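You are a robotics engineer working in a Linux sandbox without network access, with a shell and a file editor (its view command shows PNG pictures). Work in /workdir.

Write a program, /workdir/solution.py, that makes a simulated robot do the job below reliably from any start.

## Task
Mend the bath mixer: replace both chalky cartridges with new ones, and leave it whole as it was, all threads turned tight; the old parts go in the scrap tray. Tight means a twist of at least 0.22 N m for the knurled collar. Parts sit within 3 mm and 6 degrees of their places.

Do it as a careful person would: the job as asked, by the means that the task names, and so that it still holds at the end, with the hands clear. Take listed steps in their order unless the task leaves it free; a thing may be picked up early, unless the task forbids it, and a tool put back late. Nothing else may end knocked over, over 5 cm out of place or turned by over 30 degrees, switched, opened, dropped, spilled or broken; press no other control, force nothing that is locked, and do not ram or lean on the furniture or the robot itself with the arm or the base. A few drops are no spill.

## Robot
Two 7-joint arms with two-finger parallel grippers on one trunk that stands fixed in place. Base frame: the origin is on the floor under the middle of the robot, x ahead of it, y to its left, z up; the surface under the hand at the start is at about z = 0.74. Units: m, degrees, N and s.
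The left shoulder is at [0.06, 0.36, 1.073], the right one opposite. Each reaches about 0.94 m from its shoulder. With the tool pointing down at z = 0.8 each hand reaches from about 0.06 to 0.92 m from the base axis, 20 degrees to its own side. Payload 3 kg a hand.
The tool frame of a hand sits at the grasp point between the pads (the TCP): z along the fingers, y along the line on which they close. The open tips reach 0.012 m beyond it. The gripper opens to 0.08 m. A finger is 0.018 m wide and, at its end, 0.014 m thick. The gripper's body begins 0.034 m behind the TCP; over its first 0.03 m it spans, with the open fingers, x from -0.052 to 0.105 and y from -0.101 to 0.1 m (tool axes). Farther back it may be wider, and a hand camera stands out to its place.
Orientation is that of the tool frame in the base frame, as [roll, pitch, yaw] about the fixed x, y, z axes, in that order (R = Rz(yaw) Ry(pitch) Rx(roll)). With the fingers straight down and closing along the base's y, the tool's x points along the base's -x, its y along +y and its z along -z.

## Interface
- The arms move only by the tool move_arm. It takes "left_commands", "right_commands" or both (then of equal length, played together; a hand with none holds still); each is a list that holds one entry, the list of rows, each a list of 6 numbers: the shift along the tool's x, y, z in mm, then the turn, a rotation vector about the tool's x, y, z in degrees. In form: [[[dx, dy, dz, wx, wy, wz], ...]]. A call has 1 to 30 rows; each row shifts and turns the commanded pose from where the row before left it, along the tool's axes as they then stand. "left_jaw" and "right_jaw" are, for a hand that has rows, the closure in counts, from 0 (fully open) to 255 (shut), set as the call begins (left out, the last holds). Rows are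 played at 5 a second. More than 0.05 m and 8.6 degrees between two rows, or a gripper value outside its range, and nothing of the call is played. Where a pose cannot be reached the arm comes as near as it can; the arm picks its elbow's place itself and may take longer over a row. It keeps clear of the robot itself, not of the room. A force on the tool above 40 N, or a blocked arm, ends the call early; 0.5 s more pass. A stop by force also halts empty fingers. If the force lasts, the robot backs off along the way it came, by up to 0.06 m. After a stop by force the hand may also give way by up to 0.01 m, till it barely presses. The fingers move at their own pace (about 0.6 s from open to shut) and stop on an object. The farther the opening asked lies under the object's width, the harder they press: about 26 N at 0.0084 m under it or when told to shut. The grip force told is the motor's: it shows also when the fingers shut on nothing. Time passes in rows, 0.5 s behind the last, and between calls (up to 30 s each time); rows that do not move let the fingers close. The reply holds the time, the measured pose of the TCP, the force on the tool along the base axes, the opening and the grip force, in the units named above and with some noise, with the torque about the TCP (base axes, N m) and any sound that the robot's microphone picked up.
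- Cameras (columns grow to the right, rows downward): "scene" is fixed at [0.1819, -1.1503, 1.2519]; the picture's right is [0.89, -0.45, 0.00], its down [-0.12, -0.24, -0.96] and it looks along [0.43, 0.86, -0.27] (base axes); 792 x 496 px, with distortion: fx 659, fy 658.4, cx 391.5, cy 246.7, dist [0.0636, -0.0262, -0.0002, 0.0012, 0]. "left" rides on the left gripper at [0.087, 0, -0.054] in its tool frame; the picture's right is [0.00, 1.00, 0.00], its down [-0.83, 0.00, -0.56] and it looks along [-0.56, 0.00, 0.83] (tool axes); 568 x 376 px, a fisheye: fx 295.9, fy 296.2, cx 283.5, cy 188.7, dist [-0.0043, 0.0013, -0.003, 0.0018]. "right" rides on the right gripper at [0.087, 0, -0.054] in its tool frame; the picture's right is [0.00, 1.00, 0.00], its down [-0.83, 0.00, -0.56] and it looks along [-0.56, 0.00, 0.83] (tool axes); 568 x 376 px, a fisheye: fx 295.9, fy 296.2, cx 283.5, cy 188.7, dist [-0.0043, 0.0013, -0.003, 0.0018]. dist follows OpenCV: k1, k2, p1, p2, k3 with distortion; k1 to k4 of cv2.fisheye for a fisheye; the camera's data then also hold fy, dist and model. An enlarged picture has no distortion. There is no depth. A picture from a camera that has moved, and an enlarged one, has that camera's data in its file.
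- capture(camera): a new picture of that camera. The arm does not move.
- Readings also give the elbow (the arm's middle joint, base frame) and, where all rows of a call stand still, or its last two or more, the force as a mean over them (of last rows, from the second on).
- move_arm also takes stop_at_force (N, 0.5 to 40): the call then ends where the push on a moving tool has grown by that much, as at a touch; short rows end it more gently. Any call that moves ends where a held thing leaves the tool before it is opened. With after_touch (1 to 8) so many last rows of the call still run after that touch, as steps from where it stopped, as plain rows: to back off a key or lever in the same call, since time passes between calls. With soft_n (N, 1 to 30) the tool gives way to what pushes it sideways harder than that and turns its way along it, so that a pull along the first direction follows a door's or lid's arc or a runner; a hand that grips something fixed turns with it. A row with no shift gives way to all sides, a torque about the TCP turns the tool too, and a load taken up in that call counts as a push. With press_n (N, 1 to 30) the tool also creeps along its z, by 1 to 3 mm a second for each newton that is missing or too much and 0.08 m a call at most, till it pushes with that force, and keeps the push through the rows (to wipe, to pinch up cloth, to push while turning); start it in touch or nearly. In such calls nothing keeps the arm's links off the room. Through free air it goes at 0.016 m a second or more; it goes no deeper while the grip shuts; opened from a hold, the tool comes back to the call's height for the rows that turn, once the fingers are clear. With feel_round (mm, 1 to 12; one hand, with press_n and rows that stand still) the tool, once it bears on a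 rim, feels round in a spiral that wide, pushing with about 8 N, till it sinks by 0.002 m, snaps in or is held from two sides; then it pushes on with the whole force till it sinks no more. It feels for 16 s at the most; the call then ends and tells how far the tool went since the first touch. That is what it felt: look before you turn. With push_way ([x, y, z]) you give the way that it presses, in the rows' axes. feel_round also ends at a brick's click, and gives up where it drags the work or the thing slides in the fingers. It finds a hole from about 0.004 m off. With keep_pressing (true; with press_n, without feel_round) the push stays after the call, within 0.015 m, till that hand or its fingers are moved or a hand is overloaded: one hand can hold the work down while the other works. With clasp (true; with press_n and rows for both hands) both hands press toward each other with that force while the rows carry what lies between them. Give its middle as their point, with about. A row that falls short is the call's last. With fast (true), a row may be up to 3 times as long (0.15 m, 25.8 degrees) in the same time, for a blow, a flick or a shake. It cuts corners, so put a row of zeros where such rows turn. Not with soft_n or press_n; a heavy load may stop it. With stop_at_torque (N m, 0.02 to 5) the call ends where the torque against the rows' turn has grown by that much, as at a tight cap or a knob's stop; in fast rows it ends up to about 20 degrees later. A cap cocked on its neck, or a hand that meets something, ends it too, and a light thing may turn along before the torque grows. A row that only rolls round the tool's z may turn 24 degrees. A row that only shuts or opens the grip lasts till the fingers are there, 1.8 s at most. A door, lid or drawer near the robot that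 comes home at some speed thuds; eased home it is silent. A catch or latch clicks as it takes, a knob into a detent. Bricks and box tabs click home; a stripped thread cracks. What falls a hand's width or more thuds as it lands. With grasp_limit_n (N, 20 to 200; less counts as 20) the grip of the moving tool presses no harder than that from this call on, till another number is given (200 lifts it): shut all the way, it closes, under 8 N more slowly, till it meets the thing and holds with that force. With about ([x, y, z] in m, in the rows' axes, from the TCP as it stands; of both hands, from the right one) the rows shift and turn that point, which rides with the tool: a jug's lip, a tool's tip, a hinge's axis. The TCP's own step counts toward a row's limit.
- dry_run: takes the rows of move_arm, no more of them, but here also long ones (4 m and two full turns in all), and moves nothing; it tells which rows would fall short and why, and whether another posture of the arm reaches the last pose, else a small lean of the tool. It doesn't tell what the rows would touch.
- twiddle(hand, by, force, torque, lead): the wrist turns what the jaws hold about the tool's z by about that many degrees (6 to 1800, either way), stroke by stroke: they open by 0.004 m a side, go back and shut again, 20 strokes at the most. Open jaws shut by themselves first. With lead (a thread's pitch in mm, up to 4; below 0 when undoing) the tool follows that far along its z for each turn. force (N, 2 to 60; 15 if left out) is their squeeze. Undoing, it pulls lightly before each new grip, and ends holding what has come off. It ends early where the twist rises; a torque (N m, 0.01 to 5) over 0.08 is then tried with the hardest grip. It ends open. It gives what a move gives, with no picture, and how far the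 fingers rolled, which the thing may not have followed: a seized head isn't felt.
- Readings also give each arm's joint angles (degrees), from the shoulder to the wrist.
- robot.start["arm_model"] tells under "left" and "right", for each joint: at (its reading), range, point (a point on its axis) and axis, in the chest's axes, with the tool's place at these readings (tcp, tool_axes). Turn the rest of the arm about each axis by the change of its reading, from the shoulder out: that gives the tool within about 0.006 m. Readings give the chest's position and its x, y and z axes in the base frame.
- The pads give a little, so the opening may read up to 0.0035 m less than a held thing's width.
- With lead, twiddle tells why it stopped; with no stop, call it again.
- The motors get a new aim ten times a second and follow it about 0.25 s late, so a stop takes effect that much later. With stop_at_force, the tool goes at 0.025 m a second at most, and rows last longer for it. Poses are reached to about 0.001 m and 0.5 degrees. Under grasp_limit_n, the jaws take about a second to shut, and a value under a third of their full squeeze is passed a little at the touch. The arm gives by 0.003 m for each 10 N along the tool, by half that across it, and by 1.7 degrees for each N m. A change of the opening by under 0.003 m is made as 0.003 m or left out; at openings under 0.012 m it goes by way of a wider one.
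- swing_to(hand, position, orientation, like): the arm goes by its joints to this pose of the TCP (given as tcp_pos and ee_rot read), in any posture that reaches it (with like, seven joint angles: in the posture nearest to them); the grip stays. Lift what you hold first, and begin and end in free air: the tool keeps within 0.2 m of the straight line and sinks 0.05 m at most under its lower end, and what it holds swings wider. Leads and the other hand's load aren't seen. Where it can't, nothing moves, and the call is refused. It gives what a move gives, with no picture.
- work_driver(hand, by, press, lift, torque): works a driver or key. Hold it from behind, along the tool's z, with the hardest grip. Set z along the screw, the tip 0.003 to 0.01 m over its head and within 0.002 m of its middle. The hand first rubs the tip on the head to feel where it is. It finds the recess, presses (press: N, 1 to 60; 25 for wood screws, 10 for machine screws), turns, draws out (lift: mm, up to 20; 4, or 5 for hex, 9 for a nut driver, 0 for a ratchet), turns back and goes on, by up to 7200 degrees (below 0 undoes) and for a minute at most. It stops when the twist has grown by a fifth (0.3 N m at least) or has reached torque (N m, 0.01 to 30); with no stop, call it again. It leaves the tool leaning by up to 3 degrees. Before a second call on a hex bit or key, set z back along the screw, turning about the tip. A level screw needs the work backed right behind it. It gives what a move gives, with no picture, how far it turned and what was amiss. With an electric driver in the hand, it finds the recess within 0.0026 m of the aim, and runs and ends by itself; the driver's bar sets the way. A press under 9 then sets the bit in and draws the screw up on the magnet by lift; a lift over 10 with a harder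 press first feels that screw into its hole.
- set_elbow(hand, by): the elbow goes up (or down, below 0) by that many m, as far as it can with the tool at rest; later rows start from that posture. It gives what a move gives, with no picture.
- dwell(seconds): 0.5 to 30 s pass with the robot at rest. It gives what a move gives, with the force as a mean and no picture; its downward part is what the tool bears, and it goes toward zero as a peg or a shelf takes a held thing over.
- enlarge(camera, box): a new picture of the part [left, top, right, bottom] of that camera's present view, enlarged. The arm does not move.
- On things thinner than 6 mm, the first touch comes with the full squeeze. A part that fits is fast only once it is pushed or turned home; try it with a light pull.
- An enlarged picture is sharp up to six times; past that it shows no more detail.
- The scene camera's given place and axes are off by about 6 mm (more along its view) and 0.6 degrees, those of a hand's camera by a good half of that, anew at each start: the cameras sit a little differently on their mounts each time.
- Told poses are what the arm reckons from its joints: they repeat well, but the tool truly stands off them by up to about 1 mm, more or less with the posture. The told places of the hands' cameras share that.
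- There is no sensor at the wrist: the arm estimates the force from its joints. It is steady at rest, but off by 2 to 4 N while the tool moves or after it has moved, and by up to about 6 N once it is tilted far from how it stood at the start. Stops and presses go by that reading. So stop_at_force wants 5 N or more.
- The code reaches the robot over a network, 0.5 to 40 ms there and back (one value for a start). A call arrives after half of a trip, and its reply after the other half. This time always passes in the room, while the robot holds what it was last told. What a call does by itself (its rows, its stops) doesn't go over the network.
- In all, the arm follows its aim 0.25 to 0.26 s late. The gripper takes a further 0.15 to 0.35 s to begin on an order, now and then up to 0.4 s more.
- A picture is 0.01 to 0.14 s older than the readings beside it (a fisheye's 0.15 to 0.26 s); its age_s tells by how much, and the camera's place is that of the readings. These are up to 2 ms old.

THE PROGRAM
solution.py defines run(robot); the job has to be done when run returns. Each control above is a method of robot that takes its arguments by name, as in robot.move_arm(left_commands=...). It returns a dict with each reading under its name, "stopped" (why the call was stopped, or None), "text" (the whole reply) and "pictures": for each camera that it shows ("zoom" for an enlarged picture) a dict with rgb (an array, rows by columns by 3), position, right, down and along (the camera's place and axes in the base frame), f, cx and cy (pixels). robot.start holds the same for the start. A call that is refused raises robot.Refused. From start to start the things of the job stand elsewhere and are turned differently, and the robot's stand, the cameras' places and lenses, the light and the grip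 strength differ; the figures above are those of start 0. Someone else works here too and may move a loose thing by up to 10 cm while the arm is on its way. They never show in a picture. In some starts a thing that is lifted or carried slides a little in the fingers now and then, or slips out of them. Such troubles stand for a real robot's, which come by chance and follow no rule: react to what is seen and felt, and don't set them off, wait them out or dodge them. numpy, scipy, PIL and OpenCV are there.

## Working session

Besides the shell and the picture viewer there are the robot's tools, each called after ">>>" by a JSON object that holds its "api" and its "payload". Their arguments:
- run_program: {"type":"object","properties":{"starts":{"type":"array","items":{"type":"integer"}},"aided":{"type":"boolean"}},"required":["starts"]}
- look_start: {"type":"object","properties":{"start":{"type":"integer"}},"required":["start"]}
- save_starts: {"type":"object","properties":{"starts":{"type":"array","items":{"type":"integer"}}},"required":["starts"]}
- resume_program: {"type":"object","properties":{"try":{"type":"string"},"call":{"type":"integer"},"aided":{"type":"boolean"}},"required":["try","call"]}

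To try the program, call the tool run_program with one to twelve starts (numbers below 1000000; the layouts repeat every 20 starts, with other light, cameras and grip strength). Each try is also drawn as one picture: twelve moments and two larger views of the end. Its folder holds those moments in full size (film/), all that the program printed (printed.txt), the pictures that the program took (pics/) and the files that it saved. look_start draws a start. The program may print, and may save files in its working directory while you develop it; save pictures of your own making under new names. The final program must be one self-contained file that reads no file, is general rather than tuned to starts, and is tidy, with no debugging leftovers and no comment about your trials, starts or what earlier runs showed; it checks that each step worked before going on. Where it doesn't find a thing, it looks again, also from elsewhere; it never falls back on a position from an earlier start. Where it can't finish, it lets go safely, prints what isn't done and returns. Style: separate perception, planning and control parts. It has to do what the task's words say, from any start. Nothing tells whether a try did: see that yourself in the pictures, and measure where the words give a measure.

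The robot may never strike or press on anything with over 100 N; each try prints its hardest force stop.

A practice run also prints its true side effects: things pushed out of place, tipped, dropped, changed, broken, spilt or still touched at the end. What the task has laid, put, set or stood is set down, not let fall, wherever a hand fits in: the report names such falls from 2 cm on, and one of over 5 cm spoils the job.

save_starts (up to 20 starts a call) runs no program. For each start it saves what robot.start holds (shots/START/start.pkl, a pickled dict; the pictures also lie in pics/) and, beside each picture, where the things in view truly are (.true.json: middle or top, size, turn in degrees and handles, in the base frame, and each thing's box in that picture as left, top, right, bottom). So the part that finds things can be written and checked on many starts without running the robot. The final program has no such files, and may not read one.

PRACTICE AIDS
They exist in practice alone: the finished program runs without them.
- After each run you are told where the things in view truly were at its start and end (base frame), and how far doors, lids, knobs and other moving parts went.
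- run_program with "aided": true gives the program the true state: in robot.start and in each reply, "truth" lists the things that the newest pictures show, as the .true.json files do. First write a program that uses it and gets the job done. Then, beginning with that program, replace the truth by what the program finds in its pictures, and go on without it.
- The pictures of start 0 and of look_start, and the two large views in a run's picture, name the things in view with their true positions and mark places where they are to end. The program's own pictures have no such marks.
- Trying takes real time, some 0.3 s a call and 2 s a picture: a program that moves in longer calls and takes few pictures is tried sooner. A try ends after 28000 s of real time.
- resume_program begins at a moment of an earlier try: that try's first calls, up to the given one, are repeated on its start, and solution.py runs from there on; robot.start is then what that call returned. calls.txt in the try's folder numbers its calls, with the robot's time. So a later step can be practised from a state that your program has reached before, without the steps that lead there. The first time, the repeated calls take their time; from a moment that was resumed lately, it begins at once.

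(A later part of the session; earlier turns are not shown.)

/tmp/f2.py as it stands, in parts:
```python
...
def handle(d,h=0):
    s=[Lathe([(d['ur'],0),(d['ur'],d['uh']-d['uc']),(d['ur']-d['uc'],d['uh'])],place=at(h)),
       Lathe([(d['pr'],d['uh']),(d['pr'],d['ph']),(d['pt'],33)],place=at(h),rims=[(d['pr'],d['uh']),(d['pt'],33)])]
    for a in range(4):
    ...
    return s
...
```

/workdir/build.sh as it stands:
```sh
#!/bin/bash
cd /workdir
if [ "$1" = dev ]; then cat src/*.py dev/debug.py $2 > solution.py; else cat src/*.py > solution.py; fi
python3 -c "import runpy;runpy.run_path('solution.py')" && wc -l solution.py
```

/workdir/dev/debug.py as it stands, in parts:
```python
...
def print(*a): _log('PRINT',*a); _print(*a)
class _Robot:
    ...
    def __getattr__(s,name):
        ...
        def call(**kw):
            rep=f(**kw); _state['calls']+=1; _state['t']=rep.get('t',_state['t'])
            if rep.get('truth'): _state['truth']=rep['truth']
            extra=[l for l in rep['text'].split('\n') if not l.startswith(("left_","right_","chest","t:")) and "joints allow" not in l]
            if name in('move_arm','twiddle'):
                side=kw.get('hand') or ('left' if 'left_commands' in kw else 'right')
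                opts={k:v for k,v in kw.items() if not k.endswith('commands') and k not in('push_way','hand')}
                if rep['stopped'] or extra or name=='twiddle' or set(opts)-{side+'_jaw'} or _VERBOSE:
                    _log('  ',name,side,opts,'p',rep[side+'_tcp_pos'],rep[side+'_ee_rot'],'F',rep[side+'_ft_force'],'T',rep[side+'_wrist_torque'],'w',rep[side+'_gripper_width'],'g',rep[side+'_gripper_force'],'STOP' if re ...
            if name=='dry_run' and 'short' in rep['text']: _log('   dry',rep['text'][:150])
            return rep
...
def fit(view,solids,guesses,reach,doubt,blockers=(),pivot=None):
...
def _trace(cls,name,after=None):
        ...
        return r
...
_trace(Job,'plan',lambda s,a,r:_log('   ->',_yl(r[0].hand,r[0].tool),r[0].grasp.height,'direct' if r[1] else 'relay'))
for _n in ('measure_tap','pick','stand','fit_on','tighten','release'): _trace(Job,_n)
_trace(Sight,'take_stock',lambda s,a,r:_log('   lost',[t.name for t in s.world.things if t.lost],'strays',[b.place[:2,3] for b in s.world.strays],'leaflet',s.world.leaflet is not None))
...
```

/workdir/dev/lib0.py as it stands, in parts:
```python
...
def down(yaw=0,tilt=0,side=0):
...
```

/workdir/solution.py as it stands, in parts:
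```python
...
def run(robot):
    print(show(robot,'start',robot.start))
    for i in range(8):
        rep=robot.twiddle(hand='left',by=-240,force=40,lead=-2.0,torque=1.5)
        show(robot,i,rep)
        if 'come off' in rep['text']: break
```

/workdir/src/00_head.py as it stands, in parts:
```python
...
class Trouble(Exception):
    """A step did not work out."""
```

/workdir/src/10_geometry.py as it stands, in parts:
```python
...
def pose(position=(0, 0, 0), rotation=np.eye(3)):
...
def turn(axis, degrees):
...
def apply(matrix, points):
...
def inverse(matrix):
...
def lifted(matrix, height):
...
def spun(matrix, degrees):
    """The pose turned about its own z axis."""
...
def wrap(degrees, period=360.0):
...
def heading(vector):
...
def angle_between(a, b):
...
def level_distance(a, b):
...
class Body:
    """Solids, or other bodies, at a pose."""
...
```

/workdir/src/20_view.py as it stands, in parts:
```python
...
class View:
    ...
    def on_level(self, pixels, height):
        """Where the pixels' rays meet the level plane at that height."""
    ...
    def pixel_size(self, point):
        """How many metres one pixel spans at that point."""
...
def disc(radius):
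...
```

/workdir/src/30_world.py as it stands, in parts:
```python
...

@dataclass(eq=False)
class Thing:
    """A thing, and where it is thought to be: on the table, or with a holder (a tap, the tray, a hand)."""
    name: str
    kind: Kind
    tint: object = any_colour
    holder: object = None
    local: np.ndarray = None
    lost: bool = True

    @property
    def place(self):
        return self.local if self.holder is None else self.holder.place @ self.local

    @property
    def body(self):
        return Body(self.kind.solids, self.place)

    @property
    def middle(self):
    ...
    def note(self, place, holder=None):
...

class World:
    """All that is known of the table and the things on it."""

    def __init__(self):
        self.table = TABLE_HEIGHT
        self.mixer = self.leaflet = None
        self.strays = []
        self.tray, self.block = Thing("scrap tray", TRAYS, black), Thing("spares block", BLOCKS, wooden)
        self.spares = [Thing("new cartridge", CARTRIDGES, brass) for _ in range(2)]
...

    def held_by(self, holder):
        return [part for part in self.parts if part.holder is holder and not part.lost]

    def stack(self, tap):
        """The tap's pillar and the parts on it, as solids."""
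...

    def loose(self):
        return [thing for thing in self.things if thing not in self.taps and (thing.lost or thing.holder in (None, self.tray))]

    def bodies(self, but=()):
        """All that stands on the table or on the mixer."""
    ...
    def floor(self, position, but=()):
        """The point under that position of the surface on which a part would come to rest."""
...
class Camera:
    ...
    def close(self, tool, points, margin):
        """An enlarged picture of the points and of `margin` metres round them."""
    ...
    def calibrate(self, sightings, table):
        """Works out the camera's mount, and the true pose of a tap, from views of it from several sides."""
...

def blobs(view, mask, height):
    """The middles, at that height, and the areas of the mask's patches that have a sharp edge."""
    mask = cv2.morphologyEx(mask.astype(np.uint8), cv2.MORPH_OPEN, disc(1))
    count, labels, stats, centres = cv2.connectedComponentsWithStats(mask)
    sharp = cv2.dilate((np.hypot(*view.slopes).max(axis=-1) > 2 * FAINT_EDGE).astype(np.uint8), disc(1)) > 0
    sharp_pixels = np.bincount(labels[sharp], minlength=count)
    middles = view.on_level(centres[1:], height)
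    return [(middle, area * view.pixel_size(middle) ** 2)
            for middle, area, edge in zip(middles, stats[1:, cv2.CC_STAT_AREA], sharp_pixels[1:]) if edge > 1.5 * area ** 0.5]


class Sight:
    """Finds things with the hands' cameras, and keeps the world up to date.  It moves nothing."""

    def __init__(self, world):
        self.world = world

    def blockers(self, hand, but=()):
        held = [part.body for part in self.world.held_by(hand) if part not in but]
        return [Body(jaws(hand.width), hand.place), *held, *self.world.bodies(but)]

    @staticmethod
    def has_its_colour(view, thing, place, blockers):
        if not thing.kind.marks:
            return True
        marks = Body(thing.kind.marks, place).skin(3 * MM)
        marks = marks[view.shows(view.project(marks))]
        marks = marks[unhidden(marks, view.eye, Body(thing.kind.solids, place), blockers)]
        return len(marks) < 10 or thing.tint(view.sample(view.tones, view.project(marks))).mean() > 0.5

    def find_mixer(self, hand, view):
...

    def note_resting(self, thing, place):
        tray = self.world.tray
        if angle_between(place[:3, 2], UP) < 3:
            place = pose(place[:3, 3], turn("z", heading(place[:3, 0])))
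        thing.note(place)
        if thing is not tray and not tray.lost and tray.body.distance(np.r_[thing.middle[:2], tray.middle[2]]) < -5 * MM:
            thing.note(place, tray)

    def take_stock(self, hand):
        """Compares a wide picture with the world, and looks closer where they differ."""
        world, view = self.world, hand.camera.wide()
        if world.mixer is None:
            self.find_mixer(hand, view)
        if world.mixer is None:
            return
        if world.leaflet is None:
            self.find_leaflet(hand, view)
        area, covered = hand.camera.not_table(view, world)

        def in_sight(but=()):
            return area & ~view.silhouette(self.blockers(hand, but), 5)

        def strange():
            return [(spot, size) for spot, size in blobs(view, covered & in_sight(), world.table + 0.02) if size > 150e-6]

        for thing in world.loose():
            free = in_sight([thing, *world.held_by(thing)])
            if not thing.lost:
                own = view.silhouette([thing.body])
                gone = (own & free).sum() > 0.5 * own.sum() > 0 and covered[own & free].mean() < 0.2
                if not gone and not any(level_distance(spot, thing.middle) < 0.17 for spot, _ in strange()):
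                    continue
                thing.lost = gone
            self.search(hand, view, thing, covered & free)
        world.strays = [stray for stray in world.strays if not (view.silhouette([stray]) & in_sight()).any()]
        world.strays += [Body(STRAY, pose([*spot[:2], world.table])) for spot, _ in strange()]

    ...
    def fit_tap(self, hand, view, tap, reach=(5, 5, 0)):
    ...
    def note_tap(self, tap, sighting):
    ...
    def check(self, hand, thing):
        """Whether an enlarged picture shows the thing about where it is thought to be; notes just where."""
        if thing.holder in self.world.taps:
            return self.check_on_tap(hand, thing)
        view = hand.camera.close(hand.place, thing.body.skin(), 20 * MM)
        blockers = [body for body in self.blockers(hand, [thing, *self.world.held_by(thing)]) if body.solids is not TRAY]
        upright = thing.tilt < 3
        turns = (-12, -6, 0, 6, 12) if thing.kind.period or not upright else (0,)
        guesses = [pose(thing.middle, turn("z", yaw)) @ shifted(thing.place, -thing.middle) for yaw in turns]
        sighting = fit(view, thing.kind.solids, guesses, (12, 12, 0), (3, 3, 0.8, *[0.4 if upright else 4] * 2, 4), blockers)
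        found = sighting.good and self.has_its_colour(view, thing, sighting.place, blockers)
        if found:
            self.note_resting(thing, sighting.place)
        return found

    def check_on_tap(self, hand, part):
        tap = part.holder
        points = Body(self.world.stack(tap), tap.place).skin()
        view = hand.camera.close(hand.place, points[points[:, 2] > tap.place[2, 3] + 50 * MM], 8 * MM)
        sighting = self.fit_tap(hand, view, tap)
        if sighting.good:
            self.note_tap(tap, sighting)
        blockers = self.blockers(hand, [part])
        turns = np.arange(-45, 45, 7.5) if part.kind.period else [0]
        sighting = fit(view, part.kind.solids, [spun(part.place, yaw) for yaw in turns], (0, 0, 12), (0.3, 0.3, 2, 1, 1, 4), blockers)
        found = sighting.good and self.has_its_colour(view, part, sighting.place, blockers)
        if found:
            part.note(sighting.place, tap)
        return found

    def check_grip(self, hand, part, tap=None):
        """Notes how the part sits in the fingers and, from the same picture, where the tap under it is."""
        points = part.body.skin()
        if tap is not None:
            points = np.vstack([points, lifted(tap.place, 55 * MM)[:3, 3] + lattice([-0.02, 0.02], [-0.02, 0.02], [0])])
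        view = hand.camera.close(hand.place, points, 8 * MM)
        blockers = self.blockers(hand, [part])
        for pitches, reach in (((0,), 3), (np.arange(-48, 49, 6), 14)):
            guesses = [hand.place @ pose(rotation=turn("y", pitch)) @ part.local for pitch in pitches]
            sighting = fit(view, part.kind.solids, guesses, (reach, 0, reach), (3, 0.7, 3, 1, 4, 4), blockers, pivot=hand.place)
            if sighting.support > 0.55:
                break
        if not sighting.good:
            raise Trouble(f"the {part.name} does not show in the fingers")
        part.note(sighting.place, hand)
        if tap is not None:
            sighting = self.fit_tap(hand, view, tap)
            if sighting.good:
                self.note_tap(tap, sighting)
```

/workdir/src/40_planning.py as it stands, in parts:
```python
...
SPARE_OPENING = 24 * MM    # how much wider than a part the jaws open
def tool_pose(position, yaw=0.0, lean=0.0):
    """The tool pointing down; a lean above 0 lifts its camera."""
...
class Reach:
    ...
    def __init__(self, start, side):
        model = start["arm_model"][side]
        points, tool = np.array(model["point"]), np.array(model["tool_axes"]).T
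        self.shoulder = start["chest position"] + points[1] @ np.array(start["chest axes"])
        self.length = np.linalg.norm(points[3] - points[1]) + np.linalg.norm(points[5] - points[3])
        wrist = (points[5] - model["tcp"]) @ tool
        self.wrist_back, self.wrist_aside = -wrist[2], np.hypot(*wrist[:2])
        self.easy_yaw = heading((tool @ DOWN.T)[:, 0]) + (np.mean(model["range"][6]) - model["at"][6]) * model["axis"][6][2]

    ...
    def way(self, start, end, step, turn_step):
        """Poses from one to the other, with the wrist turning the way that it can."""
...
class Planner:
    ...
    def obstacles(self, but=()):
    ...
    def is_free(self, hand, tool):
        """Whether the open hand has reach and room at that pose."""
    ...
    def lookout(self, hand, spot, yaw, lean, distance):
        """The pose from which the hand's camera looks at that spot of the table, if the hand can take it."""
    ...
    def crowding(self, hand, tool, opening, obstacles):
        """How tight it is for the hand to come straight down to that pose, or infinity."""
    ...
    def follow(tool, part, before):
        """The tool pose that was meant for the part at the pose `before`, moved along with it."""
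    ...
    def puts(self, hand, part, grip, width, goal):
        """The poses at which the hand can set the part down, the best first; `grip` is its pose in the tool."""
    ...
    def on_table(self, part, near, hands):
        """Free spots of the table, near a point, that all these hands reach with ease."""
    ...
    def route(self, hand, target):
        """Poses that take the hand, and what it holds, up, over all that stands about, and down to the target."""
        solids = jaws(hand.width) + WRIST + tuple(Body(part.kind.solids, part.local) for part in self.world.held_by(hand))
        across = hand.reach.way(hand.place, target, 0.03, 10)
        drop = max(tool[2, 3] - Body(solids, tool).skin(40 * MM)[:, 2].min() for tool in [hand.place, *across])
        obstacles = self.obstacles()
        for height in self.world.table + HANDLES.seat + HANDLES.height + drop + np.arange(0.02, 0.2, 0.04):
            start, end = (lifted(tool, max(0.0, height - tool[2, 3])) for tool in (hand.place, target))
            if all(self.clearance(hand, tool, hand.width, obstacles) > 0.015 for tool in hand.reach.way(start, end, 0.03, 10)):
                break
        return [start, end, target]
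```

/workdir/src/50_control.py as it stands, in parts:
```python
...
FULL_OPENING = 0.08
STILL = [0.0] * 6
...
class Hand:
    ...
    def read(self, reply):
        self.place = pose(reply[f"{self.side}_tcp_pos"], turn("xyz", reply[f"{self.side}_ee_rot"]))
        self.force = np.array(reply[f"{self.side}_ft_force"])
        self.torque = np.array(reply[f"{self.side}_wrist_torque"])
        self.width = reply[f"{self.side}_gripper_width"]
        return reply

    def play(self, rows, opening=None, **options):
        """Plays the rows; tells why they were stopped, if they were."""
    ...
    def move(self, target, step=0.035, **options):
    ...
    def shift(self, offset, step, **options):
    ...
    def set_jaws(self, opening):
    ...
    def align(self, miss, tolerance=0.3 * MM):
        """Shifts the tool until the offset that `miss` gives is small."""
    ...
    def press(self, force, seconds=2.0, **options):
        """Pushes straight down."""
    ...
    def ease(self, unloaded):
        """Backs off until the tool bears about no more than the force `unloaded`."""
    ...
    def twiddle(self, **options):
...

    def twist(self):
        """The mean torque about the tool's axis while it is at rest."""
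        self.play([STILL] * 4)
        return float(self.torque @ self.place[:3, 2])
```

```bash
cd /workdir && cat > /tmp/ed.py <<'EOF'
def sub(path, old, new, count=1):
    s=open(path).read()
    assert s.count(old)>=1, (path, old)
    open(path,'w').write(s.replace(old,new,count))
def between(path, a, b, new):
    s=open(path).read()
    i=s.index(a); j=s.index(b,i) if b else len(s)
    open(path,'w').write(s[:i]+new+s[j:])
EOF
cat > src/60_job.py <<'EOF'


# ======================================================================================================
# The job
# ======================================================================================================

LOOK_HEIGHT = 0.06     # how far over its grasp the hand takes its last look at a part
LOOK_OPENING = 0.056   # jaws this wide are out of the camera's way
PITCH = 2.0            # of the collar's thread, in mm
TIGHT = 0.22           # N m
ATTEMPTS = 8           # at moving one part
ROUNDS = 3             # through the whole job


class Job:
    def __init__(self, robot):
        self.robot, self.world = robot, World()
        self.sight, self.planner = Sight(self.world), Planner(self.world)
        self.hands = [Hand(robot, side) for side in ("left", "right")]

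    # ---- Getting about ----

    def nearest_hands(self, position):
        return sorted(self.hands, key=lambda hand: level_distance(hand.reach.shoulder, position))

    def retire(self, hand):
        """Takes the hand up and out of the other's way."""
        aside = tool_pose(hand.reach.shoulder * [1, 1.25, 1] + [0.38, 0, 0])
        if np.linalg.norm(hand.place[:3, 3] - aside[:3, 3]) > 0.02:
            hand.shift(UP * max(0.0, self.world.table + 0.26 - hand.place[2, 3]), 0.03)
            hand.unwind()
            hand.move(aside)

    def make_room(self, hand):
        for other in self.hands:
            if other is not hand:
                self.retire(other)

    def travel(self, hand, target, opening=None):
        """Goes up, over the top of all things, and down to the target."""
        self.make_room(hand)
        if level_distance(hand.place[:3, 3], target[:3, 3]) > 3 * MM or angle_between(hand.place[:3, 0], target[:3, 0]) > 3:
            up, over = self.planner.route(hand, target)
            if up[2, 3] > hand.place[2, 3] + 2 * MM:
                self.go(hand, up)
            hand.unwind()
            self.go(hand, over, opening=opening)
        self.go(hand, target, step=0.015, opening=opening)

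    def go(self, hand, target, **options):
        stopped = hand.move(target, **options)
        self.feel_for_part(hand)
        if stopped or np.linalg.norm(hand.place[:3, 3] - target[:3, 3]) > 0.01:
            raise Trouble(f"the {hand.side} hand did not get there ({stopped or 'out of reach'})")

    def feel_for_part(self, hand):
        for part in self.world.held_by(hand):
            if hand.width < 4 * MM:
                self.world.lose(part)
                raise Trouble(f"the {part.name} slipped out")

    # ---- Finding things ----

    def lookouts(self, near=None):
        """Hands and poses to look at the table from: first round a point, if one is given, then all over it."""
        views = [] if near is None else [(near, yaw, 0.34, (20, 0, -15)) for yaw in (0, 70, -70)]
        views += [(spot, 0, 0.48, (0, -15)) for spot in ((0.74, 0.12), (0.74, -0.12), (0.8, 0.34), (0.8, -0.34))]
        views += [(spot, 0, 0.42, (20, 0)) for spot in ((0.48, 0.2), (0.48, -0.2), (0.8, 0.1), (0.8, -0.1))]
        views += [((0.8, 0.0), yaw, 0.42, (10, 0)) for yaw in (80, -80)]
        for spot, yaw, distance, leans in views:
            for hand, lean in itertools.product(self.nearest_hands(spot), leans):
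                tool = self.planner.lookout(hand, spot, yaw, lean, distance)
                if tool is not None and self.can_follow(hand, [tool]):
                    yield hand, tool
                    break

    def tap_views(self, tap):
        """Takes the tap's own hand to one pose after another from which it sees the tap."""
        hand = self.nearest_hands(tap.middle)[0]
        roomy = np.sign(hand.reach.easy_yaw)
        for yaw, lean, distance in ((0, -15, 0.15), (-55, 0, 0.075), (0, 0, 0.075), (70, 0, 0.075), (140, 0, 0.075),
                                    (140, 25, 0.09), (70, -20, 0.09)):
            tool = tool_pose(apply(tap.place, UP * HANDLES.seat), yaw * roomy, lean) @ pose(-UP * distance)
            if self.planner.is_free(hand, tool) and self.can_follow(hand, [tool]):
                self.travel(hand, tool, FULL_OPENING)
                yield hand

    def can_follow(self, hand, poses):
        self.make_room(hand)
        return hand.can_follow(poses)

    def seek(self, things, near=None):
        """Looks from one place after another until the things are found."""
        lookouts = self.lookouts(near)
        while missing := [thing.name for thing in things if thing.lost]:
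            hand, tool = next(lookouts, (None, None))
            if hand is None:
                raise Trouble(f"the {missing[0]} is nowhere to be seen")
            self.travel(hand, tool, None if self.world.held_by(hand) else FULL_OPENING)
            self.sight.take_stock(hand)

    def find_again(self, part):
        """Looks for a lost part: on the tap at which it was last seen, if so, and then on the table."""
        for tap in self.world.taps:
            if part.lost and level_distance(part.middle, tap.middle) < 0.025:
                for hand in itertools.islice(self.tap_views(tap), 1, 4):
                    if self.sight.check_on_tap(hand, part, tap):
                        return
        self.seek([part], part.middle)

    def measure_tap(self, tap):
        """Looks at the whole tap from several sides, which also tells how the hand's camera is mounted."""
        sightings = []
        for hand in self.tap_views(tap):
            view = hand.camera.close(hand.place, Body(self.world.stack(tap), tap.place).skin(), 5 * MM)
            sighting = self.sight.fit_tap(hand, view, tap, reach=(10, 10, 8))
            if sighting.good:
                sightings.append((view, sighting.place))
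                tap.note(pose(hand.camera.calibrate(sightings, self.world.table), tap.place[:3, :3]))
            if len(sightings) > 2 and self.sight.check_on_tap(hand, tap.handle, tap):
                tap.handle_turn = heading(tap.handle.local[:3, 0])
        if len(sightings) < 3:
            raise Trouble(f"the {tap.name} does not show well")

    # ---- Taking ----

    def plan(self, part, goal):
        """A hold with which the part can go to the goal or, failing that, to a spot from which it can go on."""
        on_tap = part.holder in self.world.taps
        screwed = on_tap and part.kind is COLLARS
        for direct, hand in itertools.product((True, False), self.nearest_hands(part.middle)):
            target = goal if direct else self.halfway(part, hand, goal)
            grasps = part.kind.grasps[:1 if on_tap or (direct and goal.holder is not None) else None]
            holds = self.planner.holds(hand, part, grasps, hand.reach.easy_yaw if screwed else 0.0, 0 if screwed else 75)
            for hold in itertools.islice(holds, 12):
                grip = inverse(hold.tool) @ part.place
                for place in itertools.islice(self.planner.puts(hand, part, grip, hold.grasp.width, target), 2):
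                    take, put = hold.tool, place @ inverse(grip)
                    if self.can_follow(hand, [lifted(take, 0.15), take, lifted(take, 0.15), lifted(put, 0.15), put]):
                        return hold, direct
        raise Trouble(f"no hand finds a way to move the {part.name}")

    def halfway(self, part, hand, goal):
        """Spots on the table at which the hand can leave the part for the one that is nearest to the goal."""
        receiver = self.nearest_hands(goal.places[0][:3, 3])[0]
        near = (hand.reach.shoulder + receiver.reach.shoulder) * [0, 0.3, 0] + [0.48, 0, 0]
        return self.planner.on_table(part, near, [hand, receiver])

    def approach(self, hold, part):
        """Brings the open hand over the part and looks whether all is as it was thought to be."""
        hand, before, opening = hold.hand, part.place, hold.grasp.width + SPARE_OPENING
        if part.holder not in self.world.taps:
            self.travel(hand, lifted(hold.tool, max(LOOK_HEIGHT, self.world.table + 0.21 - hold.tool[2, 3])), FULL_OPENING)
            self.sight.take_stock(hand)
            if part.lost or level_distance(part.place[:3, 3], before[:3, 3]) > 0.01:
                raise Trouble(f"the {part.name} has moved")
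            if self.planner.crowding(hand, hold.tool, opening, self.planner.obstacles([part])) == np.inf:
                raise Trouble(f"something has come in the way of the {part.name}")
        self.travel(hand, lifted(hold.tool, LOOK_HEIGHT), max(opening, LOOK_OPENING))
        if not self.sight.check(hand, part):
            self.world.lose(part)
            raise Trouble(f"the {part.name} has gone")
        hold.tool = self.planner.follow(hold.tool, part, before)

    def close_on(self, hold, part):
        hand, opening = hold.hand, hold.grasp.width + SPARE_OPENING
        self.go(hand, lifted(hold.tool, hand.place[2, 3] - hold.tool[2, 3]), opening=opening)
        self.go(hand, hold.tool, step=0.005, stop_at_force=9)
        hand.align(lambda: hold.tool[:3, 3] - hand.place[:3, 3], 0.5 * MM)
        hand.set_jaws(0.0)
        if not -4 * MM < hand.width - hold.grasp.width < (10 if part.tilt > 20 else 2) * MM:
            hand.set_jaws(opening)
            raise Trouble(f"the fingers missed the {part.name}")

    def pick(self, hold, part):
        """Takes the part off the table or off its tap."""
        hand, tap = hold.hand, part.holder if part.holder in self.world.taps else None
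        self.approach(hold, part)
        self.close_on(hold, part)
        if tap is not None and part.kind is COLLARS:
            self.unscrew(hand, tap)
        part.note(part.place, hand)
        rise = 0.02 if tap is None else self.world.top(tap) + 0.012 - part.place[2, 3]
        self.go(hand, lifted(hand.place, rise), step=0.005)
        hand.unwind()
        self.sight.check_grip(hand, part)

    def unscrew(self, hand, tap):
        """Undoes the collar, and ends holding it."""
        collar, grasp = tap.collar, COLLARS.grasps[0]
        tap.tight = False
        for _ in range(10):
            if "come off" in hand.twiddle(by=-360, force=40, lead=-PITCH, torque=1.5)["text"]:
                collar.note(lifted(tap.place, hand.place[2, 3] - grasp.height - grasp.beyond - tap.place[2, 3]), tap)
                return
            self.regrip(hand, tap)
            if collar.local[2, 3] > COLLARS.rest - 0.7 * MM:
                start = hand.place
                if not hand.shift(UP * 6 * MM, 1 * MM, stop_at_force=12):
                    collar.note(lifted(collar.place, hand.place[2, 3] - start[2, 3]), tap)
                    return
                hand.move(start)
        hand.set_jaws(grasp.width + SPARE_OPENING)
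        raise Trouble(f"the {collar.name} does not come off")

    def regrip(self, hand, tap):
        """Looks how high the collar has come, and shuts the open fingers on it there."""
        grasp = COLLARS.grasps[0]
        hand.set_jaws(grasp.width + SPARE_OPENING)
        hand.unwind()
        self.sight.check_on_tap(hand, tap.collar, tap)
        hand.align(lambda: apply(tap.collar.place, UP * (grasp.height + grasp.beyond)) - hand.place[:3, 3], 0.5 * MM)
        hand.set_jaws(0.0)

    # ---- Setting down ----

    def put(self, hand, part, find_goal):
        """Sets the part that the hand holds down at its goal; tells whether the hand found a way to."""
        goal = find_goal()
        for place in itertools.islice(self.planner.puts(hand, part, part.local, hand.width, goal), 6):
            tool = place @ inverse(part.local)
            if self.can_follow(hand, [lifted(hand.place, 0.1), lifted(tool, 0.15), tool]):
                if goal.holder in self.world.taps:
                    self.fit_on(hand, part, place, goal.holder)
                else:
                    self.survey_spot(hand, part, place, goal.holder)
                    self.stand(hand, part, place, goal.holder)
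                return True
        return False

    def survey_spot(self, hand, part, place, tray):
        """Carries the part over its spot, and looks whether that is still free, and still in the tray."""
        tool = place @ inverse(part.local)
        self.travel(hand, lifted(tool, max(LOOK_HEIGHT, self.world.table + 0.19 - tool[2, 3])))
        self.sight.take_stock(hand)
        if tray is not None and not tray.lost and not self.sight.check(hand, tray):
            self.world.lose(tray)
        if not self.planner.has_room(part, place, tray) or self.planner.crowding(
                hand, tool, hand.width + SPARE_OPENING, self.planner.obstacles([part])) == np.inf:
            raise Trouble(f"the spot for the {part.name} is no longer fit")

    def carry(self, hand, part, place):
        """Moves the held part, by a short straight way, to that pose."""
        self.go(hand, place @ inverse(part.local), step=0.01)

    def stand(self, hand, part, place, tray):
        """Stands the part on the table or in the tray."""
        for _ in range(3):
            self.carry(hand, part, lifted(place, 0.03))
            self.sight.check_grip(hand, part)
            self.carry(hand, part, lifted(place, 5 * MM))
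            unloaded = hand.force
            hand.shift(-UP * 0.012, 1.5 * MM, stop_at_force=5)
            self.feel_for_part(hand)
            hand.ease(unloaded)
            self.sight.check_grip(hand, part)
            if part.tilt < 5 and abs(part.place[2, 3] - place[2, 3]) < 3 * MM:
                upright = pose([*part.place[:2, 3], place[2, 3]], turn("z", heading(part.place[:3, 0])))
                return self.release(hand, part, upright, tray)
        raise Trouble(f"the {part.name} does not come to stand")

    def fit_on(self, hand, part, place, tap):
        """Slides the part onto its tap and pushes it down."""
        kind, seated, top = part.kind, inverse(tap.place) @ place, self.world.top(tap) - tap.place[2, 3]

        def at(height):
            return lifted(tap.place @ seated, height - kind.rest)

        def height():
            return part.place[2, 3] - tap.place[2, 3]

        self.travel(hand, at(top + 0.025) @ inverse(part.local))
        for _ in range(3):
            self.sight.check_grip(hand, part, tap)
            self.carry(hand, part, at(top + 0.006))
            self.carry(hand, part, at(kind.entry + 0.006))
            self.sight.check_grip(hand, part, tap)
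            if part.tilt > 1:
                self.carry(hand, part, at(kind.entry + 0.006))
            hand.align(lambda: (tap.place[:3, 3] - part.place[:3, 3]) * [1, 1, 0])
            unloaded = hand.force
            hand.shift(-UP * (height() - kind.rest + 2 * MM), 2 * MM, stop_at_force=7)
            if height() > kind.entry - 4 * MM:
                hand.press(10, 1.0, feel_round=3)
            self.feel_for_part(hand)
            if height() < kind.entry - 4 * MM:
                hand.press(kind.push)
                hand.ease(unloaded)
                return self.release(hand, part, at(height()), tap)
            self.go(hand, lifted(hand.place, top + 0.02 - height()), step=0.005)
        raise Trouble(f"the {part.name} does not go onto the {tap.name}")

    def release(self, hand, part, place, holder):
        """Lets go of the part at that pose, draws back, and looks whether it stays there."""
        hand.set_jaws(hand.width + SPARE_OPENING)
        part.note(place, holder)
        self.go(hand, lifted(hand.place, 0.03), step=0.01)
        self.go(hand, lifted(hand.place, LOOK_HEIGHT - 0.03), opening=max(hand.width, LOOK_OPENING))
        if not self.sight.check(hand, part):
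            self.world.lose(part)
            raise Trouble(f"the {part.name} is not where it was put")

    def bring(self, part, find_goal, arrived):
        """Moves the part to the goal that find_goal gives, starting afresh where something goes wrong."""
        direct = True
        for _ in range(ATTEMPTS):
            try:
                if part.lost:
                    self.find_again(part)
                if arrived():
                    return
                self.seek([self.world.tray], self.world.tray.middle)
                if part.holder not in self.hands:
                    hold, direct = self.plan(part, find_goal())
                    self.pick(hold, part)
                hand = part.holder
                if not (direct and self.put(hand, part, find_goal)):
                    self.put(hand, part, lambda: self.halfway(part, hand, find_goal()))
            except Trouble as trouble:
                print(f"Trying again, as {trouble}.")
        if part.lost or not arrived():
            raise Trouble(f"the {part.name} did not get to its place")

    # ---- The steps ----

    def park(self, part, tap):
        hand = self.nearest_hands(tap.middle)[0]
        near = tap.middle + [-0.2, 0.08 * np.sign(hand.reach.shoulder[1]), 0]
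        self.bring(part, lambda: self.planner.on_table(part, near, [hand]), lambda: part.holder is None)

    def scrap(self, part):
        self.bring(part, lambda: self.planner.in_tray(part), lambda: part.holder is self.world.tray)

    def mount(self, part, tap):
        self.bring(part, lambda: self.planner.on_tap(part, tap), lambda: tap.bears(part, part.kind.rest + 2 * MM))

    def tighten(self, tap):
        """Screws the collar down, and measures the twist that it bears without turning on."""
        hand, collar = self.nearest_hands(tap.middle)[0], tap.collar
        hold = next(self.planner.holds(hand, collar, COLLARS.grasps, hand.reach.easy_yaw, 0), None)
        if hold is None:
            raise Trouble(f"the {hand.side} hand has no room at the {collar.name}")
        self.approach(hold, collar)
        self.close_on(hold, collar)
        for _ in range(10):
            reply = hand.twiddle(by=360, force=30, lead=PITCH, torque=0.3)
            self.regrip(hand, tap)
            if "rose" in reply["text"] and tap.bears(collar):
                twist = hand.twist(1.4 * TIGHT)
                print(f"The {collar.name} bears {twist:.2f} N m.")
                tap.tight = twist > 1.2 * TIGHT
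                if tap.tight:
                    break
        self.release(hand, collar, collar.place, tap)
        if not tap.tight:
            raise Trouble(f"the {collar.name} does not get tight")

    def survey(self):
        world = self.world
        self.seek([*world.taps, *world.spares, world.tray])
        for tap, spare in zip(world.taps, sorted(world.spares, key=lambda spare: -spare.middle[1])):
            self.measure_tap(tap)
            tap.new = spare

    def mend(self):
        """Does, in their order, those steps that are still to do."""
        taps = self.world.taps
        for tap in taps[::-1]:
            if tap.handle.holder is tap and not tap.tight:
                self.park(tap.handle, tap)
        for tap in taps:
            if tap.collar.holder is tap and not tap.bears(tap.new):
                self.park(tap.collar, tap)
        for tap in taps[::-1]:
            self.scrap(tap.old)
        for tap in sorted(taps, key=lambda tap: -tap.new.middle[0]):
            self.mount(tap.new, tap)
        for tap in taps[::-1]:
            self.mount(tap.collar, tap)
            if not tap.tight:
                self.tighten(tap)
        for tap in taps:
            self.mount(tap.handle, tap)

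    def inspect(self):
        """Looks once more at the taps and into the tray."""
        world = self.world
        for tap in world.taps[::-1]:
            unseen = [part for part in (tap.handle, tap.collar) if part.holder is tap]
            for hand in itertools.islice(self.tap_views(tap), 3):
                unseen = [part for part in unseen if not self.sight.check_on_tap(hand, part, tap)]
                if not unseen:
                    break
            for part in unseen:
                world.lose(part)
        for hand, tool in itertools.islice(self.lookouts(world.tray.middle), 1):
            self.travel(hand, tool, FULL_OPENING)
            self.sight.take_stock(hand)


def run(robot):
    job = Job(robot)
    try:
        job.survey()
        job.mend()
        job.inspect()
    except (Trouble, robot.Refused) as trouble:
        print(f"Giving up, as {trouble}.")
    for hand in job.hands:
        job.retire(hand)
    print("\n".join(job.world.faults()) or "The mixer is mended.")
EOF
python3 - <<'EOF'
import sys; sys.path.insert(0,'/tmp')
from ed import *
W='src/30_world.py'; P='src/40_planning.py'; C='src/50_control.py'
between(W,'@dataclass(eq=False)\nclass Tap','class World','''@dataclass(eq=False)
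class Tap(Thing):
    """One side of the mixer, with the parts that it came with and the cartridge that it is to get."""
    old: Thing = None
    collar: Thing = None
    handle: Thing = None
    new: Thing = None
    handle_turn: float = 0.0
    tight: bool = False

    def bears(self, part, highest=None):
        """Whether the part sits straight on this tap, at its seat or at least no higher than that."""
        if part is None or part.lost or part.holder is not self:
            return False
        twist = wrap(heading(part.local[:3, 0]) - self.handle_turn, part.kind.period) if part.kind.period else 0
        return part.local[2, 3] < (highest or part.kind.seat + 2 * MM) and part.tilt < 4 and abs(twist) < 4


''')
sub(W,'''    def held_by(self, holder):''','''    def lose(self, thing):
        """Keeps only where the thing was last."""
        thing.note(thing.place)
        thing.lost = True

    def faults(self):
        """What is not yet as it should be."""
        for tap in self.taps:
            if tap.old.lost or tap.old.holder is not self.tray:
                yield f"The {tap.old.name} is not in the scrap tray."
            for name, part in (("new cartridge", tap.new), ("collar", tap.collar), ("handle", tap.handle)):
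                if not tap.bears(part):
                    yield f"The {tap.name} has no {name} in its place."
            if not tap.tight:
                yield f"The {tap.collar.name} has not been tightened."

    def held_by(self, holder):''')
sub(W,'''    def loose(self):''','''    def top(self, tap):
        return Body(self.stack(tap), tap.place).skin()[:, 2].max()

    def loose(self):''')
between(W,'def blobs(','class Sight','''def blobs(view, mask, height):
    """The middles, at that height, and the areas of the mask's patches that have a sharp edge."""
    mask = cv2.morphologyEx(mask.astype(np.uint8), cv2.MORPH_OPEN, disc(1))
    count, labels, stats, centres = cv2.connectedComponentsWithStats(mask)
    rim = mask > cv2.erode(mask, disc(1))
    sharp = cv2.dilate((np.hypot(*view.slopes).max(axis=-1) > 2 * FAINT_EDGE).astype(np.uint8), disc(1)) > 0
    sharpness = np.bincount(labels[rim & sharp], minlength=count) / np.maximum(np.bincount(labels[rim], minlength=count), 1)
    middles = view.on_level(centres[1:], height)
    return [(middle, area * view.pixel_size(middle) ** 2)
            for middle, area, share in zip(middles, stats[1:, cv2.CC_STAT_AREA], sharpness[1:]) if share > 0.4]


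''')
between(W,'    def note_resting(','    def take_stock','''    def note_resting(self, thing, place):
        """Notes the thing at that pose, but square on what it rests on if it is nearly so."""
        tray = self.world.tray
        if angle_between(place[:3, 2], UP) < 3:
            place = pose(place[:3, 3], turn("z", heading(place[:3, 0])))
        thing.note(place)
        gap = thing.body.skin()[:, 2].min() - self.world.floor(thing.middle, [thing])[2]
        in_tray = thing is not tray and not tray.lost and tray.body.distance(np.r_[thing.middle[:2], tray.middle[2]]) < -5 * MM
        thing.note(lifted(place, -gap if gap < 6 * MM else 0.0), tray if in_tray else None)

''')
sub(W,"return self.check_on_tap(hand, thing)","return self.check_on_tap(hand, thing, thing.holder)")
between(W,'    def check_on_tap(','    def check_grip','''    def check_on_tap(self, hand, part, tap):
        """Whether an enlarged picture shows the part on the tap; notes at what height."""
        guess = part.local if part.holder is tap else pose(UP * (part.kind.rest + 10 * MM), turn("z", tap.handle_turn))
        points = Body((*self.world.stack(tap), Body(part.kind.solids, guess)), tap.place).skin()
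        view = hand.camera.close(hand.place, points[points[:, 2] > tap.place[2, 3] + 50 * MM], 8 * MM)
        sighting = self.fit_tap(hand, view, tap)
        if sighting.good:
            self.note_tap(tap, sighting)
        blockers = self.blockers(hand, [part])
        centred = tap.place @ pose(UP * guess[2, 3], turn("z", heading(guess[:3, 0])))
        guesses = [spun(centred, yaw) for yaw in (np.arange(-45, 45, 7.5) if part.kind.period else [0])]
        sighting = fit(view, part.kind.solids, guesses, (0, 0, 12), (0.3, 0.3, 2, 1, 1, 4), blockers)
        found = sighting.good and self.has_its_colour(view, part, sighting.place, blockers)
        if found:
            part.note(sighting.place, tap)
        return found

''')
sub(P,'''        self.easy_yaw = heading''','''        self.mid_roll, self.roll_sense = np.mean(model["range"][6]), np.sign(model["axis"][6] @ tool[:, 2])
        self.easy_yaw = heading''')
sub(P,'''(np.mean(model["range"][6]) - model["at"][6]) * model["axis"][6][2]''','''(self.mid_roll - model["at"][6]) * model["axis"][6][2]''')
sub(P,'''    @staticmethod
    def on_tap(part, tap):''','''    def has_room(self, part, place, tray):
        """Whether the part would stand free at that pose, and well inside the tray if it is meant for that."""
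        if tray is not None and (tray.lost or tray.body.distance(np.r_[place[:2, 3], tray.middle[2]]) > -0.0124):
            return False
        skin = Body(part.kind.solids, place).skin()
        if tray is not None and np.abs(apply(inverse(tray.place), skin)[:, :2]).max() > 0.05:
            return False
        return all(body.distance(skin).min() > 4 * MM for body in self.world.bodies([part, tray]) + self.world.strays)

    @staticmethod
    def on_tap(part, tap):''')
sub(P,'''        if tray is not None and (tray.lost or tray.body.distance(np.r_[place[:2, 3], tray.middle[2]]) > -0.0124):
            return False
        skin = Body(part.kind.solids, place).skin()
        if tray is not None and np.abs(apply(inverse(tray.place), skin)[:, :2]).max() > 0.05:
''','''        skin = Body(part.kind.solids, place).skin()
        if tray is not None and (tray.lost or np.abs(apply(inverse(tray.place), skin)[:, :2]).max() > 0.05):
''')
sub(P,'''"""Poses that take the hand, and what it holds, up, over all that stands about, and down to the target."""''','''"""Poses over the hand and over the target, between which it and its load pass over all that stands about."""''')
sub(P,"return [start, end, target]","return start, end")
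sub(C,'''        self.width = reply[f"{self.side}_gripper_width"]
''','''        self.width = reply[f"{self.side}_gripper_width"]
        self.roll = reply[f"{self.side}_joint angles"][6]
''')
between(C,'    def twist(self)',None,'''    def unwind(self):
        """Rolls the tool back if the wrist is near an end of its range."""
        roll = self.roll - self.reach.mid_roll
        if abs(roll) > 125:
            self.play([[0, 0, 0, 0, 0, float(-15 * np.sign(roll) * self.reach.roll_sense)]] * int(abs(roll) / 15 - 6) + [STILL])

    def twist(self, torque):
        """Turns on what the jaws hold, clockwise, up to that torque, and lets off; tells the torque that it bore."""
        def reading():
            self.play([STILL] * 4)
            return float(self.torque @ self.place[:3, 2])

        before = reading()
        self.play([[0, 0, 0, 0, 0, 1.0]] * 20, stop_at_torque=torque)
        return abs(reading() - before)
''')
D='dev/debug.py'
sub(D,"for _n in ('measure_tap','pick','stand','fit_on','tighten','release'): _trace(Job,_n)","for _n in ('measure_tap','pick','stand','fit_on','tighten','release','find_again','inspect','regrip'): _trace(Job,_n)")
sub(D,"extra=[l for l in","extra=[l.replace('the force on the tool changed by as much as was asked; the commanded pose now lies on the row\\'s line, as far along as the tool got','force') for l in")
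EOF
cat > dev/log.sh <<'EOF'
#!/bin/bash
# usage: log.sh run from to
cut -c1-${4:-250} /workdir/runs/$1/log.txt | grep -v "fit_tap\|calibrate\|  mount\|   dry\|take_stock" | awk -v a=${2:-0} -v b=${3:-99999} '{n=substr($1,2)+0; if(n>=a&&n<=b) print}'
EOF
chmod +x dev/log.sh; ./build.sh dev; python3 - <<'EOF'
import pickle
s=pickle.load(open('/workdir/shots/0/start.pkl','rb')); print([k for k in s]); print(s['arm_model']['left']['range'], s['arm_model']['left']['axis'][6], s['arm_model']['left']['tool_axes'])
EOF
```

```text
1725 solution.py
['stopped', 'text', 't', 'left_tcp_pos', 'left_ee_rot', 'left_ft_force', 'left_wrist_torque', 'left_gripper_width', 'left_gripper_force', 'left_joint angles', 'left_elbow', 'right_tcp_pos', 'right_ee_rot', 'right_ft_force', 'right_wrist_torque', 'right_gripper_width', 'right_gripper_force', 'right_joint angles', 'right_elbow', 'chest position', 'chest axes', 'pictures', 'arm_model']
[[-164.0, 164.0], [-99.0, 99.0], [-164.0, 164.0], [6.0, 174.0], [-164.0, 164.0], [-33.0, 179.0], [-209.0, 119.0]] [0.0001, 0.0003, 1.0] [[-1.0, 0.0001, 0.0001], [0.0001, 1.0, -0.0003], [-0.0001, -0.0003, -1.0]]
```

```bash
cd /workdir && python3 - <<'EOF'
import sys; sys.path.insert(0,'/tmp')
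from ed import *
J='src/60_job.py'
sub(J,'''                self.go(hand, up)
            hand.unwind()
''','''                self.go(hand, up)
''')
sub(J,'''        if tap is not None and part.kind is COLLARS:
            self.unscrew(hand, tap)
''','''        screwed = tap is not None and part.kind is COLLARS
        if screwed:
            self.unscrew(hand, tap)
''')
sub(J,'''step=0.005)
        hand.unwind()
''','''step=0.005)
        if screwed:
            hand.unwind()
''')
EOF
./build.sh dev
```

```text
1726 solution.py
```

>>> {"api": "run_program", "payload": {"starts": [3,2,7,17], "aided": true}}

```text
start 3: the program ran to its end; ended at 1385 s after 644 calls; force stops 0; side effects: none; picture: runs/016_start3/film.png
truly, at the start (base frame, m): brass cartridge middle [0.714, 0.154, 0.772], turned 75.0 degrees; hot tap handle middle [0.68, 0.045, 0.863], turned -90.0 degrees; brass cartridge middle [0.559, 0.096, 0.772], turned -28.0 degrees; cold tap handle middle [0.68, -0.105, 0.863], turned -90.0 degrees; knurled collar middle [0.68, 0.045, 0.821], turned -90.0 degrees; knurled collar middle [0.68, -0.105, 0.821], turned -90.0 degrees; chalky cartridge middle [0.68, 0.045, 0.832], turned -90.0 degrees; chalky cartridge middle [0.68, -0.105, 0.832], turned -90.0 degrees; scrap tray top [0.563, -0.213, 0.744], turned -70.0 degrees; scrap tray middle [0.563, -0.213, 0.752], turned -70.0 degrees; spares block middle [0.69, 0.24, 0.749], turned -90.0 degrees
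truly, at the end (base frame, m): brass cartridge middle [0.68, 0.045, 0.832], turned 56.0 degrees; hot tap handle middle [0.681, 0.045, 0.862], turned -89.0 degrees; brass cartridge middle [0.68, -0.105, 0.832], turned -32.0 degrees; cold tap handle middle [0.681, -0.105, 0.862], turned -90.0 degrees; knurled collar middle [0.68, 0.045, 0.821], turned -37.0 degrees; knurled collar middle [0.68, -0.105, 0.821], turned -95.0 degrees; chalky cartridge middle [0.532, -0.202, 0.776], turned -89.0 degrees; chalky cartridge middle [0.584, -0.199, 0.776], turned -90.0 degrees; scrap tray top [0.564, -0.213, 0.744], turned -70.0 degrees; scrap tray middle [0.564, -0.213, 0.752], turned -70.0 degrees
The cold collar bears 0.41 N m.
The hot collar bears 0.01 N m.
The hot collar bears 0.05 N m.
The hot collar bears 0.18 N m.
The hot collar bears 0.19 N m.
The hot collar bears 0.31 N m.
The mixer is mended.

start 2: the program ran to its end; ended at 1392 s after 607 calls; force stops 0; side effects: none; picture: runs/016_start2/film.png
truly, at the start (base frame, m): brass cartridge middle [0.619, 0.128, 0.772], turned 16.0 degrees; hot tap handle middle [0.78, 0.095, 0.863], turned -90.0 degrees; brass cartridge middle [0.736, 0.2, 0.772], turned -11.0 degrees; cold tap handle middle [0.78, -0.055, 0.863], turned -90.0 degrees; knurled collar middle [0.78, 0.095, 0.821], turned -90.0 degrees; knurled collar middle [0.78, -0.055, 0.821], turned -90.0 degrees; chalky cartridge middle [0.78, 0.095, 0.832], turned -90.0 degrees; chalky cartridge middle [0.78, -0.055, 0.832], turned -90.0 degrees; scrap tray top [0.636, -0.25, 0.744], turned -109.0 degrees; scrap tray middle [0.636, -0.25, 0.752], turned -109.0 degrees
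truly, at the end (base frame, m): brass cartridge middle [0.78, -0.055, 0.832], turned 12.0 degrees; hot tap handle middle [0.541, 0.199, 0.757], turned -134.0 degrees; brass cartridge middle [0.78, 0.095, 0.832], turned 11.0 degrees; cold tap handle middle [0.54, -0.1, 0.757], turned -46.0 degrees; knurled collar middle [0.78, 0.095, 0.821], turned 116.0 degrees; knurled collar middle [0.78, -0.055, 0.821], turned -100.0 degrees; chalky cartridge middle [0.667, -0.236, 0.776], turned -89.0 degrees; chalky cartridge middle [0.612, -0.242, 0.776], turned -90.0 degrees; scrap tray top [0.636, -0.25, 0.744], turned -109.0 degrees; scrap tray middle [0.636, -0.25, 0.752], turned -109.0 degrees
The cold collar bears 0.48 N m.
The hot collar bears 0.10 N m.
The hot collar bears 0.17 N m.
The hot collar bears 0.06 N m.
The hot collar bears 0.25 N m.
The hot collar bears 0.23 N m.
The hot collar bears 0.07 N m.
The hot collar bears 0.12 N m.
Giving up, as the hot collar does not get tight.
The hot tap has no handle in its place.
The hot collar has not been tightened.
The cold tap has no handle in its place.

start 7: the program ran to its end; ended at 1407 s after 892 calls; force stops 0; side effects: none; picture: runs/016_start7/film.png
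truly, at the start (base frame, m): brass cartridge middle [0.78, 0.091, 0.772], turned 80.0 degrees; hot tap handle middle [0.68, 0.195, 0.863], turned -90.0 degrees; brass cartridge middle [0.574, 0.156, 0.772], turned 94.0 degrees; cold tap handle middle [0.68, 0.045, 0.863], turned -90.0 degrees; knurled collar middle [0.68, 0.195, 0.821], turned -90.0 degrees; knurled collar middle [0.68, 0.045, 0.821], turned -90.0 degrees; chalky cartridge middle [0.68, 0.195, 0.832], turned -90.0 degrees; chalky cartridge middle [0.68, 0.045, 0.832], turned -90.0 degrees; scrap tray top [0.609, -0.093, 0.744], turned -96.0 degrees; scrap tray middle [0.609, -0.093, 0.752], turned -96.0 degrees; spares block middle [0.69, 0.39, 0.749], turned -90.0 degrees
truly, at the end (base frame, m): brass cartridge middle [0.681, 0.045, 0.832], turned 80.0 degrees; hot tap handle middle [0.48, 0.28, 0.757], turned -45.0 degrees; brass cartridge middle [0.683, 0.194, 0.844], turned 12.0 degrees; cold tap handle middle [0.479, 0.12, 0.757], turned -45.0 degrees; knurled collar middle [0.48, 0.4, 0.75], turned -50.0 degrees; knurled collar middle [0.359, 0.12, 0.75], turned -38.0 degrees; chalky cartridge middle [0.583, -0.114, 0.776], turned -89.0 degrees; chalky cartridge middle [0.638, -0.095, 0.776], turned -91.0 degrees; scrap tray top [0.61, -0.093, 0.744], turned -96.0 degrees; spares block middle [0.69, 0.39, 0.749], turned -90.0 degrees
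Trying again, as the new cartridge is not where it was put.
Trying again, as the new cartridge is not where it was put.
Trying again, as the new cartridge is nowhere to be seen.
Trying again, as the new cartridge is nowhere to be seen.
Trying again, as the new cartridge is nowhere to be seen.
Trying again, as the new cartridge is nowhere to be seen.
Trying again, as the new cartridge is nowhere to be seen.
Giving up, as the new cartridge did not get to its place.
The hot tap has no new cartridge in its place.
The hot tap has no collar in its place.
The hot tap has no handle in its place.
The hot collar has not been tightened.
The cold tap has no collar in its place.
The cold tap has no handle in its place.
The cold collar has not been tightened.

start 17: the program ran to its end; ended at 1285 s after 819 calls; force stops 0; side effects: none; picture: runs/016_start17/film.png
truly, at the start (base frame, m): brass cartridge middle [0.875, 0.303, 0.772], turned 77.0 degrees; hot tap handle middle [0.68, 0.095, 0.863], turned -90.0 degrees; brass cartridge middle [0.737, 0.19, 0.772], turned -98.0 degrees; cold tap handle middle [0.68, -0.055, 0.863], turned -90.0 degrees; knurled collar middle [0.68, 0.095, 0.821], turned -90.0 degrees; knurled collar middle [0.68, -0.055, 0.821], turned -90.0 degrees; chalky cartridge middle [0.68, 0.095, 0.832], turned -90.0 degrees; chalky cartridge middle [0.68, -0.055, 0.832], turned -90.0 degrees; scrap tray top [0.718, -0.303, 0.744], turned -78.0 degrees; spares block middle [0.69, 0.29, 0.749], turned -90.0 degrees; scrap tray middle [0.718, -0.303, 0.752], turned -78.0 degrees
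truly, at the end (base frame, m): brass cartridge middle [0.678, 0.096, 0.84], turned 104.0 degrees; hot tap handle middle [0.48, 0.179, 0.757], turned -135.0 degrees; brass cartridge middle [0.737, 0.19, 0.772], turned -98.0 degrees; cold tap handle middle [0.481, -0.139, 0.757], turned -135.0 degrees; knurled collar middle [0.48, 0.06, 0.75], turned 134.0 degrees; knurled collar middle [0.38, -0.081, 0.75], turned -99.0 degrees; chalky cartridge middle [0.737, -0.274, 0.776], turned -104.0 degrees; chalky cartridge middle [0.725, -0.334, 0.776], turned -90.0 degrees; scrap tray top [0.719, -0.303, 0.744], turned -78.0 degrees; spares block middle [0.69, 0.29, 0.749], turned -90.0 degrees
Trying again, as the new cartridge has gone.
Trying again, as the new cartridge is nowhere to be seen.
Trying again, as the new cartridge is nowhere to be seen.
Trying again, as the new cartridge is nowhere to be seen.
Trying again, as the new cartridge is nowhere to be seen.
Trying again, as no hand finds a way to move the new cartridge.
Trying again, as no hand finds a way to move the new cartridge.
Giving up, as the new cartridge did not get to its place.
The hot tap has no new cartridge in its place.
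The hot tap has no collar in its place.
The hot tap has no handle in its place.
The hot collar has not been tightened.
The cold tap has no new cartridge in its place.
The cold tap has no collar in its place.
The cold tap has no handle in its place.
The cold collar has not been tightened.
```

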